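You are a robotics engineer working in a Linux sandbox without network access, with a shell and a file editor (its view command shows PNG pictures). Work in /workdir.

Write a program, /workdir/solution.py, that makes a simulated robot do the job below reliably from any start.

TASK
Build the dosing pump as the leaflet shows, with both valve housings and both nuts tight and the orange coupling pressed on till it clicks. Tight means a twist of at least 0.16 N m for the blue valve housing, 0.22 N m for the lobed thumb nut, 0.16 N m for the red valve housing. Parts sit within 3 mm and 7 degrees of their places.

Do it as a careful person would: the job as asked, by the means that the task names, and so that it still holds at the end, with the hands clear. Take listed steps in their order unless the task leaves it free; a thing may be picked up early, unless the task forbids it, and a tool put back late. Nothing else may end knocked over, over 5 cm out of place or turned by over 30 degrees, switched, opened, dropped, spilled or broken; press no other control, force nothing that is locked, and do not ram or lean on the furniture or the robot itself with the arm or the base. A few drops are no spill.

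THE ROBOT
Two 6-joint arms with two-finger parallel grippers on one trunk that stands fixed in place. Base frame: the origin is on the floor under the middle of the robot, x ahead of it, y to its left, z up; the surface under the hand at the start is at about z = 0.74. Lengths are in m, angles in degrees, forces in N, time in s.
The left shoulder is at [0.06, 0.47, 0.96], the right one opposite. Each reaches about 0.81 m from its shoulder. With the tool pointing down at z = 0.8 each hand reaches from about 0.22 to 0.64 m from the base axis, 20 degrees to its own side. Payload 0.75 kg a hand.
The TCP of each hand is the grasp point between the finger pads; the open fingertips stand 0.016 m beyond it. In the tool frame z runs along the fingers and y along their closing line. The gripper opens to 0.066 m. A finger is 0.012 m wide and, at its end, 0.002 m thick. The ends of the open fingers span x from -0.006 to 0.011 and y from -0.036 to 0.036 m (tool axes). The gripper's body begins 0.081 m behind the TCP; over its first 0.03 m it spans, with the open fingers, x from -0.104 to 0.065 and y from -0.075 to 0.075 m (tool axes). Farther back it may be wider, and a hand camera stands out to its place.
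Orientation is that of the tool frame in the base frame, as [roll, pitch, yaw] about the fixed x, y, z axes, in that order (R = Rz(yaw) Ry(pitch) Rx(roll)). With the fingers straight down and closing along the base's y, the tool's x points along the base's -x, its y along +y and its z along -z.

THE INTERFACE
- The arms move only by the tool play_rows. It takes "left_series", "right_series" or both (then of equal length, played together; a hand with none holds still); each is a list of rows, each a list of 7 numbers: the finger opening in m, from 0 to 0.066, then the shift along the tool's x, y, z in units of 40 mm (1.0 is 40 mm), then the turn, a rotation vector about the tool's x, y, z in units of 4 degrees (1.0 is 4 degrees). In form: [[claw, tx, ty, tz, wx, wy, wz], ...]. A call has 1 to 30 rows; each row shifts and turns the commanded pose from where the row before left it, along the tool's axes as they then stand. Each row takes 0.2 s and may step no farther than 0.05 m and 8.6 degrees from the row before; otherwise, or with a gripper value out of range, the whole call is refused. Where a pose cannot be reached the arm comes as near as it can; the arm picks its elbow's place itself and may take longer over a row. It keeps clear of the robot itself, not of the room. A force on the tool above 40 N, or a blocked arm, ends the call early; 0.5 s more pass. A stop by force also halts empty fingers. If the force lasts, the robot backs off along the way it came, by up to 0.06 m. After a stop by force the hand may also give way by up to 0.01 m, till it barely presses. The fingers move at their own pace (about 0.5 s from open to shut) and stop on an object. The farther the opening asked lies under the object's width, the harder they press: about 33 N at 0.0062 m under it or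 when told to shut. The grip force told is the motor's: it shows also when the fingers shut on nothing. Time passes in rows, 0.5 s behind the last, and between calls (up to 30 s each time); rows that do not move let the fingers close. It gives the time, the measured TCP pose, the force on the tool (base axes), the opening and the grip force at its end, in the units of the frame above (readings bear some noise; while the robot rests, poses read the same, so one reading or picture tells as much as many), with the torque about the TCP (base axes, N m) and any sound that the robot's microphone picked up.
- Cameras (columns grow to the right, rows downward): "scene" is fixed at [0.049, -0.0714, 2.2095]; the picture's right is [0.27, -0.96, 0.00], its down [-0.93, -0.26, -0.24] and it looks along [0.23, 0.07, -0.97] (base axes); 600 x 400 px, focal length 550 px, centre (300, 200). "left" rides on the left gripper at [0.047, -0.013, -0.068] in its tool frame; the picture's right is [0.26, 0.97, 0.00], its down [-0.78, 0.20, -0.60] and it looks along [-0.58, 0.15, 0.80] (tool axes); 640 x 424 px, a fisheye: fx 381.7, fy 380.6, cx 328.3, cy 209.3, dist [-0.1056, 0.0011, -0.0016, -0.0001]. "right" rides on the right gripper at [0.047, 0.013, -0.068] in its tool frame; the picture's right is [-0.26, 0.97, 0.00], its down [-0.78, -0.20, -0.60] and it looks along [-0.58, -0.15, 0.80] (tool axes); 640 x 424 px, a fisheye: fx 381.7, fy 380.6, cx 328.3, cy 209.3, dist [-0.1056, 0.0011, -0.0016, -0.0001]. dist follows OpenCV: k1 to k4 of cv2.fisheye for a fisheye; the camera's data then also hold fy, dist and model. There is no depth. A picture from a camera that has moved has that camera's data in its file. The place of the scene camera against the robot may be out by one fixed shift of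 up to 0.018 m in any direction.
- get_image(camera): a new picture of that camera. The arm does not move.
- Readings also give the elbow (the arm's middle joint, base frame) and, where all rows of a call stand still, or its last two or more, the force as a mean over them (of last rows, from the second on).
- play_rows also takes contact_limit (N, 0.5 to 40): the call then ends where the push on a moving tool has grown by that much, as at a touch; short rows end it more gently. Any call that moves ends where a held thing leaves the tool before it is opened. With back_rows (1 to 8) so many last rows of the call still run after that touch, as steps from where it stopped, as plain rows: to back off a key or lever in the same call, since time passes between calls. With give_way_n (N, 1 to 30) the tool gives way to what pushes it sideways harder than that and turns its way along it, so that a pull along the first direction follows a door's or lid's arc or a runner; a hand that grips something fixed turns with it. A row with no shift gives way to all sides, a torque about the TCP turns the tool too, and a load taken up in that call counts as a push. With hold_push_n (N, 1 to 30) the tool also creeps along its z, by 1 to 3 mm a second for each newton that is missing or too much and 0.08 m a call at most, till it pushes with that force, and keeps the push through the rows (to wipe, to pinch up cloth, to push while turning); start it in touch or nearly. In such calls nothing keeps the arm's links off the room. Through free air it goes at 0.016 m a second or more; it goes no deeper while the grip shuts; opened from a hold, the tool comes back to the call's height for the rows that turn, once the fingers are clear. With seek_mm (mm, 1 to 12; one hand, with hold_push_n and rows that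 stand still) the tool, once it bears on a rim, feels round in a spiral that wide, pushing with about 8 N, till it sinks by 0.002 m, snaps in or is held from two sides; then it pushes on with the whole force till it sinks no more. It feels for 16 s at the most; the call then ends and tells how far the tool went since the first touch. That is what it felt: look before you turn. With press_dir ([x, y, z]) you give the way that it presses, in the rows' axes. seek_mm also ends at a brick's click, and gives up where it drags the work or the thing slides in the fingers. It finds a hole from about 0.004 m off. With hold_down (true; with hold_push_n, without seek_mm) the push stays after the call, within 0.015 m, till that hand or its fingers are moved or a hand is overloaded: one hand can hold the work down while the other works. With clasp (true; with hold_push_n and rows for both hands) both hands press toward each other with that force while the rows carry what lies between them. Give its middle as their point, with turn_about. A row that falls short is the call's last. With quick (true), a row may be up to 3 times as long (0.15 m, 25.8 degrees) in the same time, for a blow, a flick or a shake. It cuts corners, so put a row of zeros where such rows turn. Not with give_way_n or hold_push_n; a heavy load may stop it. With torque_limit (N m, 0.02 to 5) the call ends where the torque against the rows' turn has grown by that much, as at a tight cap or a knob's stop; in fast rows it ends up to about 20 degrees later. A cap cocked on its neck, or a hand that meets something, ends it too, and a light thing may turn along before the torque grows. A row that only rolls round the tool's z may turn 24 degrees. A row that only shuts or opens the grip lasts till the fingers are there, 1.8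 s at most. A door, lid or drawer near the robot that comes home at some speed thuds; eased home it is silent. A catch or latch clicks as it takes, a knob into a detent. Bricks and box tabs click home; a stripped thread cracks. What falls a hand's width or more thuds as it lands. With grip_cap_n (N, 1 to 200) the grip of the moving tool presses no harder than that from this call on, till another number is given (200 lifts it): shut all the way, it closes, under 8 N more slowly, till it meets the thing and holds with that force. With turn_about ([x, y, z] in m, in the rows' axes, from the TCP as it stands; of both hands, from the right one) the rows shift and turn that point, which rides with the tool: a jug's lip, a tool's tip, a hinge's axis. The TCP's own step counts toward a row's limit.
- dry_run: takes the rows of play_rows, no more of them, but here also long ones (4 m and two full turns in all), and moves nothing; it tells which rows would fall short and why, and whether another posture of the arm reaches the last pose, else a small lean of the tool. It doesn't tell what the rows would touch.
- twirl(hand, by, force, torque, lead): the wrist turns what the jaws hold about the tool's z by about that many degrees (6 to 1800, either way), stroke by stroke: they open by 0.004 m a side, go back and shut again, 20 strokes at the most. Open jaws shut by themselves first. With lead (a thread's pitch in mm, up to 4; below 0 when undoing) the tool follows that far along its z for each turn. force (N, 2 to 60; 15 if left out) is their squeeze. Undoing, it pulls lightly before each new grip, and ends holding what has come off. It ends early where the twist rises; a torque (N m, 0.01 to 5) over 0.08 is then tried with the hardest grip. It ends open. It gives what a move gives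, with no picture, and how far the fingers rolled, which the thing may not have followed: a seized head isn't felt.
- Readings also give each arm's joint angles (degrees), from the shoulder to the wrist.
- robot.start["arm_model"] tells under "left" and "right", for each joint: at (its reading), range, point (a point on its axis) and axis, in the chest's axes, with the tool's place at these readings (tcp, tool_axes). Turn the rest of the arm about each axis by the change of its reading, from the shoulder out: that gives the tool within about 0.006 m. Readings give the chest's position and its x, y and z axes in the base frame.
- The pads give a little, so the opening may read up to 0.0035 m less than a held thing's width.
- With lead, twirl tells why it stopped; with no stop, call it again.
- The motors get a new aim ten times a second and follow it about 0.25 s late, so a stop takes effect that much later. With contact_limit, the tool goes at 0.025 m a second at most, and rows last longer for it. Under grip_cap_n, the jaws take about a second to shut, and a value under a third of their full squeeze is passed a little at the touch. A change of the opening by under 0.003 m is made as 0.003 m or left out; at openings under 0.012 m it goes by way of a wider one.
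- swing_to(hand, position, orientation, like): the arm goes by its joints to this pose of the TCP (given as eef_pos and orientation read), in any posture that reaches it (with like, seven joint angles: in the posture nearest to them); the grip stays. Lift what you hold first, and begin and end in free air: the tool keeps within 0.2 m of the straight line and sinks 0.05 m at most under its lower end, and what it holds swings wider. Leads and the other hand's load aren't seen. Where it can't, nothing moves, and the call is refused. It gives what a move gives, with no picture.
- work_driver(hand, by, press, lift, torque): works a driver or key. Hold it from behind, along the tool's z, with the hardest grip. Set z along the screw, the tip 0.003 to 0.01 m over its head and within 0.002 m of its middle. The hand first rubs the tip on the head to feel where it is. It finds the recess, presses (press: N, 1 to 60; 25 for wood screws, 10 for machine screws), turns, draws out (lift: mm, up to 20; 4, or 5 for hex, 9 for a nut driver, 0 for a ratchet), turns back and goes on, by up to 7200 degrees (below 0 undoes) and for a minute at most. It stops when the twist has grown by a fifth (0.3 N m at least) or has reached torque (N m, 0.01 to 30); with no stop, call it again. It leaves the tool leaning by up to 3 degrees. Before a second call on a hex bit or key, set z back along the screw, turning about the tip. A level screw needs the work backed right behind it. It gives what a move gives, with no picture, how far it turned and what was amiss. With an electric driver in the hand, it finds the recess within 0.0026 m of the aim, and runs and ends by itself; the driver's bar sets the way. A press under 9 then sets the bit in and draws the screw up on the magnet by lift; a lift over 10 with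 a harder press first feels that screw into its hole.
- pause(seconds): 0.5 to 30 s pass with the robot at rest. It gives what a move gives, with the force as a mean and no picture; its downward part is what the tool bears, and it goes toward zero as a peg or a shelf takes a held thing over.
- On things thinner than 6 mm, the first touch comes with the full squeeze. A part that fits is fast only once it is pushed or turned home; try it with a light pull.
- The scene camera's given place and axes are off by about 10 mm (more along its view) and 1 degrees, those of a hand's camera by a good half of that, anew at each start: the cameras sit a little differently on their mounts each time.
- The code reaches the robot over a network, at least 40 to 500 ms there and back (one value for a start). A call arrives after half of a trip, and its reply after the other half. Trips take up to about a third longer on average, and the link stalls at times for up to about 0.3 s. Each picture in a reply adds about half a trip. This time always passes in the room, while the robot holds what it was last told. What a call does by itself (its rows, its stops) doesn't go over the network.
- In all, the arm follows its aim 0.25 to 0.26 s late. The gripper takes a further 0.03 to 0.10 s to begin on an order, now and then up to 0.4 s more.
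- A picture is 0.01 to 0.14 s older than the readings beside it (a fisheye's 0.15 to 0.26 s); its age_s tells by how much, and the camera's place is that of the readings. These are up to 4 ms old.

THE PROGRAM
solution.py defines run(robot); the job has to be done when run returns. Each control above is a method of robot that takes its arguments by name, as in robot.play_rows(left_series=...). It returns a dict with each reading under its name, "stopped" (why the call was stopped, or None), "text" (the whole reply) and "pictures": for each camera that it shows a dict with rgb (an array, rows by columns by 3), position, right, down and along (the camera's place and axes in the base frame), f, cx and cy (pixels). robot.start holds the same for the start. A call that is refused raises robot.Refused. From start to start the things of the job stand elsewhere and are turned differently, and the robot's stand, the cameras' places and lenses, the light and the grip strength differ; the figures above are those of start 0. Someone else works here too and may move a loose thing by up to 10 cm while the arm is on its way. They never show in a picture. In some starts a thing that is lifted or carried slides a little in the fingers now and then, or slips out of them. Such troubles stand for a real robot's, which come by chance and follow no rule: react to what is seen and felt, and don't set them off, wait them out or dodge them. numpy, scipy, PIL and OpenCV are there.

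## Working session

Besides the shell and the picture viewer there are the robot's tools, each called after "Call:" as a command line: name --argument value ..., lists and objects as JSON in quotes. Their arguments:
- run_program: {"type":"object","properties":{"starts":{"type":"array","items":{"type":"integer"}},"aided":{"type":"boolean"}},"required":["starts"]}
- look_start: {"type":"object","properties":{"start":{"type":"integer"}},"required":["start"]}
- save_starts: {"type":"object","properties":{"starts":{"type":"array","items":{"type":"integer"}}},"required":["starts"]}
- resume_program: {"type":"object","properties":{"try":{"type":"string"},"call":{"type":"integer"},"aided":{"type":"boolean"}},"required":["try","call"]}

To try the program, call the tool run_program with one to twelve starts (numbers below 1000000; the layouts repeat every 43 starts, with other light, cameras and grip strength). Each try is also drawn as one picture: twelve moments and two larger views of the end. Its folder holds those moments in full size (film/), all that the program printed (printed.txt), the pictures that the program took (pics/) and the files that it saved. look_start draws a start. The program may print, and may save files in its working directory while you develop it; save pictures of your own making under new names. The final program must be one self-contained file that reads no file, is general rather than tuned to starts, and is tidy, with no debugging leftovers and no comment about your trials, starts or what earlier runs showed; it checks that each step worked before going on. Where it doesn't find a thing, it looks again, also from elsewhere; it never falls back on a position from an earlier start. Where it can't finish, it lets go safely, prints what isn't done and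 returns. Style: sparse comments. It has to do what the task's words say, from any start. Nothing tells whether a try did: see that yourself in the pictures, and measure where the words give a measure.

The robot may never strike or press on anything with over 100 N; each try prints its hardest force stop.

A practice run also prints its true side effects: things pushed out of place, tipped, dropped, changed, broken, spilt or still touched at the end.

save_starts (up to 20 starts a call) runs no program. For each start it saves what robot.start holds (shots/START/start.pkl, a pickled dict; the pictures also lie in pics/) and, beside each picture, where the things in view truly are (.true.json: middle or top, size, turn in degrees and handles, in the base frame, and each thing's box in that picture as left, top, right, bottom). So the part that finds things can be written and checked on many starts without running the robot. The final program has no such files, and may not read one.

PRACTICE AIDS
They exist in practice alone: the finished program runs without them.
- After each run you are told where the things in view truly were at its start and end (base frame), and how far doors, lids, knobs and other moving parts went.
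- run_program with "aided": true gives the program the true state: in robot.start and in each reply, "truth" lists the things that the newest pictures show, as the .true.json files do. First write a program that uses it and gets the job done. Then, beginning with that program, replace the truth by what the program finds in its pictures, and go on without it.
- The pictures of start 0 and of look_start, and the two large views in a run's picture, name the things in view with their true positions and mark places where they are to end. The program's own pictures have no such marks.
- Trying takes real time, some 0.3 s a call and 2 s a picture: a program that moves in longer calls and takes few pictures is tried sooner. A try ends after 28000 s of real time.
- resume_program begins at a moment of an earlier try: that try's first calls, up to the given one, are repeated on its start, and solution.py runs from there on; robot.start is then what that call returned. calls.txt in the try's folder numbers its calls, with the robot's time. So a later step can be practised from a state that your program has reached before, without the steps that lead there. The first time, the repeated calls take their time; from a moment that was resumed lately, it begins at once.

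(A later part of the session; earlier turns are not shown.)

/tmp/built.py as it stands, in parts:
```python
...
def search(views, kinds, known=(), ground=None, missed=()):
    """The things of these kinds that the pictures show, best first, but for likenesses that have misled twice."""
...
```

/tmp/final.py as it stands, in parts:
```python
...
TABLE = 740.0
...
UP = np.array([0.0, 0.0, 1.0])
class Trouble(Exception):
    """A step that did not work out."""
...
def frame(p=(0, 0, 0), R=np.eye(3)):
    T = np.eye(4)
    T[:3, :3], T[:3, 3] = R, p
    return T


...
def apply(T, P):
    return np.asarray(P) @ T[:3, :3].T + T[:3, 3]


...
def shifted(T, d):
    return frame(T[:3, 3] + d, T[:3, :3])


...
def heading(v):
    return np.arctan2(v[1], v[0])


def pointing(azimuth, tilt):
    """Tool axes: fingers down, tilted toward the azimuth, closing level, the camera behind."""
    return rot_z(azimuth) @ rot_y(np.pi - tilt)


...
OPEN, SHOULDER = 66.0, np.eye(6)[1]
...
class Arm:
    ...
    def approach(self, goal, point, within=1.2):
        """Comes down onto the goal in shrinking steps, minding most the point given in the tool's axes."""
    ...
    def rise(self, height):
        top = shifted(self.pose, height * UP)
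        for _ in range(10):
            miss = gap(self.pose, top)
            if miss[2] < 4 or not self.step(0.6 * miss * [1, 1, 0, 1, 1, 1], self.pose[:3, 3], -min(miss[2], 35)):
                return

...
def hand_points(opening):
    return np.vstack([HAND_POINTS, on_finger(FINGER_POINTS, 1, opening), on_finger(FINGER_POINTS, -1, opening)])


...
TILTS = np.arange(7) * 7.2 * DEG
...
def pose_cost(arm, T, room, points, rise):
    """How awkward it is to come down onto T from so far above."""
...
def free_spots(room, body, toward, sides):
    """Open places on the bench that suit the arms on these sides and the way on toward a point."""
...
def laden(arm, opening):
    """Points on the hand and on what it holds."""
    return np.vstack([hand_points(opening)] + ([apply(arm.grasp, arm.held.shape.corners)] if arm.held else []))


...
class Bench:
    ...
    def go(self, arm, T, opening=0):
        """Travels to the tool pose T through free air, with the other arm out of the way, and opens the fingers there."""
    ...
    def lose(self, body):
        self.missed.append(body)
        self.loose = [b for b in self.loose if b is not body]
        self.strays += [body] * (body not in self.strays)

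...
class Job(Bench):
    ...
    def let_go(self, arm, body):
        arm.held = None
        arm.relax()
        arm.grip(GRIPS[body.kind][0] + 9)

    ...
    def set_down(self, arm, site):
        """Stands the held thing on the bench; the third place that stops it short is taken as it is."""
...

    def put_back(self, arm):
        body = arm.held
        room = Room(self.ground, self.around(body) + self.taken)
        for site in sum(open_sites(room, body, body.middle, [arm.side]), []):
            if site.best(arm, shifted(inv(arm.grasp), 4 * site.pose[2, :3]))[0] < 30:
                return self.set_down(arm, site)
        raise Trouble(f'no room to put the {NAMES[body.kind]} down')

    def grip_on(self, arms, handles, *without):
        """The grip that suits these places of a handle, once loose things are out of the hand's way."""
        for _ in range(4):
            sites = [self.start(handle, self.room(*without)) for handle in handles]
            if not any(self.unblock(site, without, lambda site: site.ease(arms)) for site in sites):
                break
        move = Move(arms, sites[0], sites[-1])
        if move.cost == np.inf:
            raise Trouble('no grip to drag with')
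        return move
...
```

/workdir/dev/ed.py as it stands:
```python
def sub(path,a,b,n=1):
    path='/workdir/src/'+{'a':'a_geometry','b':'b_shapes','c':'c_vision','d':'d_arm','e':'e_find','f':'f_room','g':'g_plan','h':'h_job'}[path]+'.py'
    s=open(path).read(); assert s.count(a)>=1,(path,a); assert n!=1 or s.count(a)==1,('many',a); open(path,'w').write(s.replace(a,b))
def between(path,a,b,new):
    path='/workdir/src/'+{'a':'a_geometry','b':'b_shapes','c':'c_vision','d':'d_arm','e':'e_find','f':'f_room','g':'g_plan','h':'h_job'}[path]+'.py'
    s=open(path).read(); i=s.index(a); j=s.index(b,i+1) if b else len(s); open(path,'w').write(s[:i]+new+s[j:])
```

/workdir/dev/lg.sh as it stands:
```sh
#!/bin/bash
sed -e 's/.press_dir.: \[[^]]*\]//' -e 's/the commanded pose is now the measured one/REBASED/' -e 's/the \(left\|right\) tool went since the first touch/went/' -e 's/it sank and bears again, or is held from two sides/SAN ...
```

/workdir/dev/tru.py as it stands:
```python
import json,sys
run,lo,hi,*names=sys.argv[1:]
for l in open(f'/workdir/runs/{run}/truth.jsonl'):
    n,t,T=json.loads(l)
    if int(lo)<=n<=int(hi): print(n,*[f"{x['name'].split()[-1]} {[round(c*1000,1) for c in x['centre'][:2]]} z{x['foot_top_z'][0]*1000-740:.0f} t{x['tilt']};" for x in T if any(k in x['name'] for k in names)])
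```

```bash
cd /workdir; cat src/e_find.py
```

```text
# ---------------------------------------------------------------- finding things

# kind: how many there are, their colour
STOCK = {'cage': (2, 'teal'), 'coupling': (1, 'orange'), 'sleeve': (1, 'yellow'), 'spacer': (2, 'yellow'),
         'nut': (2, 'dark'), 'seal': (1, 'blue'), 'blue': (1, 'blue'), 'red': (1, 'red'), 'base': (1, 'pale'),
         'yoke': (1, 'pale'), 'gland': (1, 'pale'), 'piston': (1, 'pale'), 'barrel': (1, 'clear'),
         'seat': (2, 'pale'), 'ball': (2, 'pale')}
NAMES = {kind: kind + ' housing' * (kind in ('blue', 'red')) for kind in STOCK}
LANDMARKS = ('cage', 'coupling', 'sleeve', 'spacer', 'nut', 'seal', 'gland', 'seat')
# The leans at which a thing that has fallen can come to rest, besides upright.
LEANS = {'seat': (90, 180), 'cage': (90, 180), 'blue': (90, 180), 'red': (90, 180), 'coupling': (90, 180),
         'barrel': (90,), 'spacer': (90,), 'sleeve': (90,), 'piston': (96.4,), 'gland': (90, 118.4, 180), 'nut': (64, 90, 180)}
FLAT = np.array([15, 15, 0.01, 1e-4, 1e-4, 0.3])


def standing(p, yaw=0.0):
    return frame((p[0], p[1], TABLE), rot_z(yaw))


def lying(kind, p, yaw, lean=90 * DEG):
    shape, axes = SHAPES[kind], rot_z(yaw) @ rot_y(lean)
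    heart = axes[:, 2] * min(shape.height / 2, 25)
    return frame((p[0] - heart[0], p[1] - heart[1], TABLE - (shape.corners @ axes[2]).min()), axes)


def fallen(kind, p):
    """The poses other than upright in which a thing can rest at p."""
    return [lying(kind, p, yaw * DEG, lean * DEG) for lean in LEANS.get(kind, ())
            for yaw in range(0, 360 if lean < 180 else 1, 10 if kind == 'piston' else 20)]


class Patch:
    """How well a thing's silhouette agrees with the colours of one picture."""

    def __init__(self, view, body):
        self.share = self.score = self.weight = self.clear = self.own = 0.0
        self.gone = False
        uv = view.project(apply(body.pose, body.shape.corners))
        if not view.within(view.project(body.middle), -30):
            return
        band = int(np.clip(4 / view.scale(body.middle), 3, 12))
        origin = np.int32(uv.min(0)) - band - 2
        size = np.int32(uv.max(0)) + band + 3 - origin
        shape = np.zeros(size[::-1], np.uint8)
        prisms = body.shape.prisms[:1] if body.kind in ('red', 'base') else body.shape.prisms
        for prism in prisms:
            view.paint(shape, apply(body.pose, prism.corners), origin, bent=len(prism.poly) == 4)
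        if body.kind == 'seal':
            holes = [np.zeros_like(shape) for _ in range(2)]
            for hole, z in zip(holes, (1, body.shape.height - 1)):
                view.paint(hole, apply(body.pose, body.shape.marks[0] * [1, 1, 0] + z * UP), origin)
            shape &= 1 - (holes[0] & holes[1])
        around = cv2.dilate(shape, cv2.getStructuringElement(cv2.MORPH_ELLIPSE, (2 * band + 1,) * 2)) > shape
        open_, own, mat = (crop(m, origin, size) for m in
                           (~view.hidden, view.colour[STOCK[body.kind][1]], view.colour['mat']))
        inside, around = (shape > 0) & open_, around & open_
        if inside.sum() < 15 or around.sum() < 15:
            return
        self.share, self.clear, self.own = inside.sum() / shape.sum(), mat[around].mean(), own[inside].mean()
        self.score = (self.own + 1 - mat[inside].mean()) / 2 - own[around].mean() - 0.3 * (1 - self.clear)
        self.gone = min(self.share, self.clear, mat[inside].mean()) > 0.93 and view.scale(body.middle) < 0.9
        self.weight = self.share ** 2 / view.scale(body.middle) if self.share > 0.4 else 0.0


def crop(mask, origin, size):
    out = np.zeros(size[::-1], bool)
    low, high = np.maximum(origin, 0), np.minimum(origin + size, mask.shape[::-1])
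    if (high > low).all():
        out[low[1] - origin[1]:high[1] - origin[1], low[0] - origin[0]:high[0] - origin[0]] = \
            mask[low[1]:high[1], low[0]:high[0]]
    return out


def best_views(views, body, count):
    return sorted(views, key=lambda view: -Patch(view, body).weight)[:count]


def agreement(views, body):
    """The silhouette's score over the pictures, minding most those in which nothing is in the way."""
    patches = [Patch(view, body) for view in views]
    weight = np.array([p.weight * (0.15 + p.clear) for p in patches])
    return weight @ [p.score for p in patches] / (weight.sum() + 0.05)


def climb(views, body, steps):
    """Slides and turns the thing on the bench to where its silhouette agrees best."""
    views = best_views(views, body, 5)
    moves = [np.eye(6)[0], np.eye(6)[1]]
    if body.kind in ('base', 'yoke') or is_lying(body.pose):
        moves.append(np.eye(6)[5] / max(body.shape.radius, body.shape.height / 3))
    best = agreement(views, body)
    for step in steps:
        for _ in range(8):
            before = best
            for move in moves:
                for sign in (1, -1):
                    middle = frame(body.middle)
                    trial = Body(body.kind, nudged(middle, sign * step * move) @ inv(middle) @ body.pose)
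                    score = agreement(views, trial)
                    if score > best:
                        best, body.pose = score, trial.pose
                        break
            if best == before:
                break
    return best


def mat_at_barb(views, body):
    """How much of the mat shows where the red housing's barb would be."""
    barb = apply(body.pose, np.linspace(54, 66, 7)[:, None] * UP)
    return np.mean([view.pick(view.colour['mat'], view.project(barb)) for view in best_views(views, body, 4)])


def refine(views, body, others):
    """Fits a thing on the bench to its edges; tells how well they agree."""
    def support(pose):
        return np.mean([Sight.of(view, Body(body.kind, pose), 2.5, others).support(pose) for view in views])

    views = best_views(views, body, 4)
    doubt = FLAT * [0.4, 0.4, 1, 1, 1, 1 if body.kind in ('nut', 'yoke') or is_lying(body.pose) else 1e-3]
    spins = np.arange(0, 72, 12) * DEG if body.kind == 'nut' else [0]
    probes = [Body(body.kind, body.pose @ frame(R=rot_z(spin))) for spin in spins]
    for probe in probes:
        fit(views, probe, doubt, others, (8, 4, 2.5))
    body.pose = max((probe.pose for probe in probes), key=support)
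    return support(body.pose)


def way_up(views, body, others):
    """Finds in which way a thing that may have fallen has come to rest; tells how well its edges agree."""
    upright = Body(body.kind, standing(body.middle))
    poses = [match(view, upright, others, FLAT * [0.3, 0.3, 1, 1, 1, 1], 24)[2] for view in best_views(views, upright, 3)]
    probes = [Body(body.kind, pose) for pose in [body.pose, upright.pose, *poses, *fallen(body.kind, body.middle)]]
    distinct, ranked = [], []
    for probe in sorted(probes, key=lambda probe: -climb(views, probe, (4, 1.5))):
        if len(distinct) < 8 and all(length(probe.pose[:3, 2] - axis) > 0.35 for axis in distinct):
            distinct.append(probe.pose[:3, 2])
            refine(views, probe, others)
            alone = {view: Body(body.kind, probe.pose) for view in views}
            support = np.mean([fit([v], b, spread(0.7, 0.3), others, (4, 2.5))[0].support(b.pose) for v, b in alone.items()])
            # The few edges of an upturned seat fit an upright one too.
            handicap = 0.4 * (body.kind == 'seat' and probe.pose[2, 2] < -0.9)
            ranked.append((support + agreement(views, probe) - handicap, support, probe.pose))
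    note('  ways', *['%.0f/%.0f %.2f %.2f;' % (lean(T) / DEG, heading(T[:, 2]) / DEG, s, t - s) for t, s, T in sorted(ranked, key=front, reverse=True)[:5]])
    _, support, body.pose = max(ranked, key=front)
    return support


def guesses(view, kind, anyhow=False):
    """Places where a patch of the picture might be a thing of this kind, with their scores."""
    shape = SHAPES[kind]
    mask = cv2.morphologyEx(np.uint8(view.colour[STOCK[kind][1]] & ~view.hidden), cv2.MORPH_CLOSE, np.ones((3, 3)))
    out = []
    for contour in cv2.findContours(mask, cv2.RETR_LIST, cv2.CHAIN_APPROX_NONE)[0]:
        moments = cv2.moments(contour)
        if moments['m00'] < 25 or cv2.contourArea(contour, True) > 0:
            continue
        z = TABLE + {'base': 20, 'red': 21, 'piston': 40}.get(kind, shape.height / 2)
        p = view.ground(np.array([moments['m10'], moments['m01']]) / moments['m00'], z)
        area = moments['m00'] * view.scale(p) ** 2 / shape.area
        if not (172 < p[0] < 850 and abs(p[1]) < 750 and 0.25 < area < 3):
            continue
        rim = view.ground(contour[:, 0], z)[:, :2]
        if kind in ('base', 'yoke'):
            centre, sides, angle = cv2.minAreaRect(np.float32(rim))
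            yaw = wrap(2 * (angle * DEG + (sides[0] > sides[1]) * np.pi / 2)) / 2
            poses = [standing(centre, yaw)] + [standing(p, yaw * DEG) for yaw in range(-75, 91, 15)]
        elif kind == 'red':
            poses = [standing(p)] + [lying(kind, p, yaw * DEG) for yaw in range(0, 180, 15)]
        elif kind == 'piston':
            foot = view.ground(contour[:, 0], TABLE)
            near = foot[length(foot - view.eye).argmin()]
            poses = [standing(near + shape.radius * unit((near - view.eye) * [1, 1, 0]))]
        else:
            poses = [standing(p)]
        for group in filter(None, (poses, anyhow and fallen(kind, p))):
            body = max((Body(kind, pose) for pose in group), key=lambda b: Patch(view, b).score)
            patch = Patch(view, body)
            if patch.score > 0.15 and patch.clear > 0.3:
                out.append((patch, body))
    return out


def apart(a, b):
    """Whether two things on the bench leave each other room; a ball may lie inside the seal."""
    if {a.kind, b.kind} == {'ball', 'seal'}:
        return True
    for one, other in ((a, b), (b, a)):
        prism = one.shape.prisms[0]
        p = apply(inv(one.pose), other.middle)
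        if lean(one.pose) < 0.5 and (prism.normal @ p[:2] - prism.offset).max() < 8:
            return False
    return length((a.middle - b.middle)[:2]) > 20


def search(views, kinds, known=(), ground=None, missed=()):
    """The things of these kinds that the pictures show, best first, but for likenesses that have misled twice."""
    found = []
    for kind in kinds:
        tried = []
        for _, body in sorted((g for view in views for g in guesses(view, kind, bool(known))), key=lambda g: -g[0].score):
            if len(tried) > 12 or any(length(body.middle - p) < 6 for p in tried):
                continue
            tried.append(body.middle)
            if all(apart(body, other) for other in known) and agreement(views, body) > 0.1:
                climb(views, body, (8, 3, 1) if kind in ('base', 'yoke', 'piston') else (2, 1))
                tried.append(body.middle)
                found.append((agreement(views, body), body))
    chosen = []
    for score, body in sorted(found, key=lambda f: -f[0]):
        body.score = score
        others = list(known) + chosen
        free = body.middle[0] > 185 if ground is None else ground[cell(body.middle)] < TABLE + 10
        misled = sum(b.kind == body.kind and b.score > score - 0.15 and not apart(b, body) for b in missed) > 1
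        if (score > 0.3 and free and not misled and sum(b.kind == body.kind for b in others) < STOCK[body.kind][0]
                and all(apart(body, other) for other in others)):
            chosen.append(body)
    return chosen


# ---------------------------------------------------------------- calibration

def landmarks(views):
    """Things seen in several pictures, each with its edges there; needs no calibration."""
    groups = []
    seen = [(patch.score, view, body) for view in views for kind in LANDMARKS for patch, body in guesses(view, kind)
            if patch.score > 0.55 and patch.share > 0.9]
    taken = []
    for _, view, body in sorted(seen, key=lambda s: -s[0]):
        if any(view is v and not apart(body, b) for v, b in taken):
            continue
        taken.append((view, body))
        sight = fit([view], body, FLAT)[0]
        for first, sights in groups:
            if first.kind == body.kind and length(first.middle - body.middle) < 35:
                sights.append(sight)
                break
        else:
            groups.append((body, [sight]))
    return [group for group in groups if len(group[1]) > 1]


def adjust(arms, groups, widths):
    """Finds the arms' errors and the things' places that agree best with the edges seen."""
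    views = list({id(s.view): s.view for _, sights in groups for s in sights}.values())
    for width in widths:
        size = 18 * len(arms) + 6 * len(groups) + 6 * len(views)
        prior = np.r_[np.tile(ARM_DOUBT, len(arms)), np.tile(FLAT * [9, 9, 1, 1, 1, 1], len(groups)),
                      np.tile(spread(0.25, 0.06), len(views))] ** -2
        H, b = np.diag(prior), np.zeros(size)
        b[:18 * len(arms)] = -np.concatenate([arm.error for arm in arms]) * prior[:18 * len(arms)]
        slopes = [view.arm.camera_slopes(view) for view in views]
        for k, (body, sights) in enumerate(groups):
            for sight in sights:
                sight.reweigh(body.pose, width)
                dH, db = sight.equations(body.pose)
                v, a = views.index(sight.view), arms.index(sight.view.arm)
                lever = -np.eye(6)
                lever[:3, 3:] = cross(np.eye(3), sight.view.eye - body.pose[:3, 3]).T
                J = np.hstack([lever @ slopes[v], np.eye(6), lever])
                at = np.r_[18 * a + np.arange(18), 18 * len(arms) + 6 * k + np.arange(6),
                           size - 6 * len(views) + 6 * v + np.arange(6)]
                trust = 2 / np.sqrt(len(sight.P) / 8 + 1)
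                H[np.ix_(at, at)] += trust * J.T @ dH @ J
                b[at] += trust * J.T @ db
        x = np.linalg.solve(H, b)
        for a, arm in enumerate(arms):
            arm.error = arm.error + x[18 * a:18 * a + 18]
        for k, (body, _) in enumerate(groups):
            body.pose = nudged(body.pose, x[18 * len(arms) + 6 * k:][:6])
        for view in views:
            view.locate()


def calibrate(arms, views):
    """Works out the arms' errors from the pictures; tells the things that they show."""
    # What the two arms see may come together only in a second round.
    for _ in range(0 if arms[0].calibrated else 2):
        adjust(arms, landmarks(views), (40, 20, 10, 6, 4, 2, 1.5))
    for arm in arms:
        arm.calibrated = True
    for reaches in ((6, 4), (3, 2)):
        for view in views:
            view.settle()
        found = search(views, list(STOCK))
        for reach in reaches:
            groups = [(b, [Sight.of(v, b, reach, found) for v in views if v.within(v.project(b.middle), -60)])
                      for b in found if b.kind not in ('red', 'ball', 'nut')]
            adjust(arms, [(b, [s for s in sights if len(s.P) > 8]) for b, sights in groups], (reach, reach / 2))
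    return found
```

```bash
cd /workdir; cat > dev/t_nat.py <<'E'
import glob,re,os
for p in sorted(glob.glob('/workdir/runs/0[3-6]*/log.txt')):
    L=open(p).read().split('\n')
    if any('FORCED' in l for l in L): continue
    for i,l in enumerate(L):
        if 'held thing left the tool' in l:
            j=max(k for k in range(i) if re.search(r' (MOVE|RELAY|DRAG) ',L[k]) ) if any(re.search(r' (MOVE|RELAY|DRAG) ',x) for x in L[:i]) else 0
            s=[k for k in range(j,i) if ' shut ' in L[k]]
            n=int(l.split()[0]); ns=int(L[s[-1]].split()[0]) if s else -1
            tr=[x for x in L[i:i+400] if 'TROUBLE' in x or 'found' in x][:3]
            end=open(p.replace('log.txt','printed.txt')).read().strip().split('\n')[-1][:50] if os.path.exists(p.replace('log.txt','printed.txt')) else ''
            print(p.split('/')[-2],' '.join(L[j].split()[1:4]),'calls after shut',n-ns,'|',' ; '.join(' '.join(x.split()[1:])[:44] for x in tr[:2]),'|',end[:30])
E
python3 dev/t_nat.py
```

```text
034_start1 RELAY red left calls after shut 2 | TROUBLE the red housing is not in the finger ; found red 1 [360. 303. 761.] score 0.71 Fals | Stopped: no red housing is to 
039_start15 MOVE yoke right calls after shut 47 | TROUBLE the yoke is not in the fingers ; found yoke 2 [ 184. -161. 745.] score 0.47 F | Stopped: no way to bring the y
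040_start13 MOVE spacer left calls after shut 1 | TROUBLE the spacer is not in the fingers ; found spacer 1 [350. 64. 746.] score 0.84 Fa | out of time
040_start13 MOVE spacer left calls after shut 3 | found spacer 1 [350. 64. 746.] score 0.84 Fa | out of time
041_start45 MOVE red right calls after shut 5 | TROUBLE the arm was stopped on its way ; found red 2 [233. 334. 761.] score 0.71 Fals | Stopped: the red housing is no
041_start62 MOVE nut right calls after shut 279 |  | The pump is built.
043_start54 MOVE barrel left calls after shut 4 | TROUBLE the arm was stopped on its way ; found barrel 1 [339. 95. 777.] score 0.90 Fa | 
043_start56 RELAY spacer right calls after shut 2 | TROUBLE the spacer is not in the fingers ; found spacer 1 [ 200. -140. 750.] score 0.72 | 
046_start105 MOVE nut right calls after shut 186 |  | The pump is built.
046_start90 MOVE blue left calls after shut 2 | TROUBLE the blue housing is not in the finge ; found blue 1 [338. 45. 765.] score 0.88 Fals | AttributeError: 'NoneType' obj
049_start141 MOVE yoke right calls after shut 5 | TROUBLE the arm was stopped on its way ; found yoke 1 [ 324. -127. 745.] score 0.79 F | The pump is built.
049_start146 RELAY yoke right calls after shut 5 | TROUBLE the arm was stopped on its way ; found yoke 1 [ 531. -219. 745.] score 0.80 F | The pump is built.
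049_start146 MOVE nut right calls after shut 347 |  | The pump is built.
049_start147 MOVE nut right calls after shut 243 | TROUBLE the nut is not in its place ; found nut 3 [300. 37. 757.] score 0.38 False | Stopped: no nut is to be seen.
049_start147 MOVE nut right calls after shut 263 | TROUBLE the nut is not in its place ; found nut 3 [300. 37. 757.] score 0.38 False | Stopped: no nut is to be seen.
049_start91 MOVE seal left calls after shut 5 | TROUBLE the arm was stopped on its way ; TROUBLE no seal is to be seen | Stopped: no seal is to be seen
049_start99 MOVE blue left calls after shut 1 | TROUBLE the blue housing is not in the finge ; found blue 1 [303. 283. 765.] score 0.87 Fal | The pump is built.
049_start99 MOVE blue left calls after shut 4 | TROUBLE the arm was stopped on its way ; found blue 3 [365. 223. 765.] score 0.75 Fal | The pump is built.
053_start24 MOVE seal left calls after shut 1 | TROUBLE the seal is not in the fingers ; found seal 1 [660. 260. 744.] score 0.69 Fal | The pump is built.
053_start28 MOVE barrel left calls after shut 5 | TROUBLE the arm was stopped on its way ; found barrel 1 [541. 210. 762.] score 0.84 F | The pump is built.
053_start28 MOVE yoke right calls after shut 5 | TROUBLE the arm was stopped on its way ; found yoke 1 [ 321. -281. 745.] score 0.83 F | The pump is built.
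055_start20 MOVE nut right calls after shut 473 |  | The pump is built.
055_start20 MOVE nut right calls after shut 669 |  | The pump is built.
```

```bash
cd /workdir; dev/lg.sh 063_start261 200 | awk '$1>=935' | grep -v "play\|^ *[0-9]* \(get_image\|dry\)" | head -40; python3 dev/tru.py 063_start261 955 990 nut | tail -8
```

```text
 935 FORCED SLIP nut row 4 of 12 [449. -19. 918.]
 936 TROUBLE the arm was stopped on its way
 946   base support 0.69 n 1270 [ 0.7 -0.7 -0.3] z 0.4 yaw -0.9
 946   gauge yoke support 0.93 [-0.   0.2  0.2] z 118.2 own 0.86
 949   base support 0.57 n 1035 [ 0.   0.1 -0.2] z 0.2 yaw -1.1
 949   gauge spacer support 0.76 [-0.7  0.  -0. ] z 128.0 own 0.45
 954   base support 0.72 n 1049 [-0.7  0.4  0. ] z 0.3 yaw -1.3
 954   gauge spacer support 0.71 [-0.4 -0.4 -0.8] z 127.1 own 0.59
 959   found nut 1 [405. -46. 755.] score 0.61
 968   ways 180/13 0.53 0.85; 64/131 0.34 0.72; 0/146 0.33 0.70; 64/-162 0.31 0.72; 90/-177 0.34 0.69;
 968 RELAY nut left cost 33.6 at [401. -22. 752.] to [318.  80. 757.] lean 90
 975   look nut support 0.32 patch 0.55 [  1.1 -10.2] tilt 51 [ -50.   40.   96. -130.   13.  138.]
 978   look nut support 0.74 patch 0.88 [ 1.2 -2.5] tilt 51 [ -51.   41.   93. -117.   12.  127.]
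 982   approach 5 [ 0.1  0.4 -0.4 -0.3  0.1  0.5] [-3.4  4.1  3.2]
 984   shut 32.4 33.0 [-0.4  2.3] [11.6 -0.1 11. ]
 987   hold 32.4 n 226 support 0.77 [ 0.  0. -0.] [-0.   0.1  0. ] est lean 180.0 foot [404.6 -30.6 792. ]
 987 TROUBLE the nut sits badly in the fingers
 988 TROUBLE no room to put the nut down
 989 TROUBLE no room to put the nut down
 990 TROUBLE no room to put the nut down
 991 TROUBLE no room to put the nut down
959 nut [403.0, 52.0] z0 t180;
962 nut [403.0, 52.0] z0 t180;
965 nut [403.0, 52.0] z0 t180;
968 nut [403.0, 52.0] z0 t180;
975 nut [403.0, 52.0] z0 t180;
978 nut [403.0, 52.0] z0 t180;
984 nut [403.0, 52.0] z0 t180;
987 nut [403.0, 52.0] z0 t180;
```

```bash
cd /workdir/dev; cat > e_tmp.py <<'E'
from ed import *
sub('h','''    def put_back(self, arm):
        body = arm.held
''','''    def put_back(self, arm):
        """Sets the held thing down, or at least lets it go just above an open place."""
        body = arm.held
''')
sub('h','''                return self.set_down(arm, site)
        raise Trouble(f'no room to put''','''                return self.set_down(arm, site)
        for p, tilt in product(islice(free_spots(room, body, body.middle, [arm.side]), 8), TILTS[::2]):
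            T = frame(np.r_[p, 0], pointing(heading(p - arm.shoulder[:2]), tilt))
            T = shifted(T, (TABLE + 3 - apply(T, laden(arm, arm.opening))[:, 2].min()) * UP)
            if pose_cost(arm, T, room, hand_points(OPEN), 25) < 30:
                self.go(arm, shifted(T, 25 * UP))
                arm.approach(T, arm.grasp[:3, 3], 2.5)
                body.pose = arm.pose @ arm.grasp
                self.let_go(arm, body)
                arm.rise(40)
                return self.lose(body)
        raise Trouble(f'no room to put''')
E
python3 e_tmp.py; cd ..; python3 dev/final.py; wc solution.py; sed -n 1,60p solution.py; grep -n "open(\|pickle\|import" solution.py
```

```text
unused in outline {'step', 'eye'}
2435 lines
  2434  14573 116155 solution.py
"""Builds the dosing pump. Lengths are in mm and angles in radians, except in the robot's calls."""
import time
from contextlib import suppress
from copy import copy
from functools import cached_property
from itertools import islice, product, takewhile

import cv2
import numpy as np
from scipy import ndimage
from scipy.optimize import linear_sum_assignment
from scipy.spatial.transform import Rotation

TABLE = 740.0
DEG = np.pi / 180
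UP = np.array([0.0, 0.0, 1.0])


class Trouble(Exception):
    """A step that did not work out."""


# ---------------------------------------------------------------- geometry

def frame(p=(0, 0, 0), R=np.eye(3)):
    T = np.eye(4)
    T[:3, :3], T[:3, 3] = R, p
    return T


def inv(T):
    return frame(-T[:3, :3].T @ T[:3, 3], T[:3, :3].T)


def apply(T, P):
    return np.asarray(P) @ T[:3, :3].T + T[:3, 3]


def rot_z(a):
    c, s = np.cos(a), np.sin(a)
    return np.array([[c, -s, 0], [s, c, 0], [0, 0, 1]])


def rot_y(a):
    c, s = np.cos(a), np.sin(a)
    return np.array([[c, 0, s], [0, 1, 0], [-s, 0, c]])


def rot(v):
    return cv2.Rodrigues(np.array(v, float))[0]


def rotvec(R):
    return Rotation.from_matrix(R).as_rotvec()


def nudged(T, x):
    """T shifted by x[:3] and turned by x[3:] about its own origin, both in the outer axes."""
    return frame(T[:3, 3] + x[:3], rot(x[3:]) @ T[:3, :3])

2:import time
3:from contextlib import suppress
4:from copy import copy
5:from functools import cached_property
6:from itertools import islice, product, takewhile
8:import cv2
9:import numpy as np
10:from scipy import ndimage
11:from scipy.optimize import linear_sum_assignment
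12:from scipy.spatial.transform import Rotation
```

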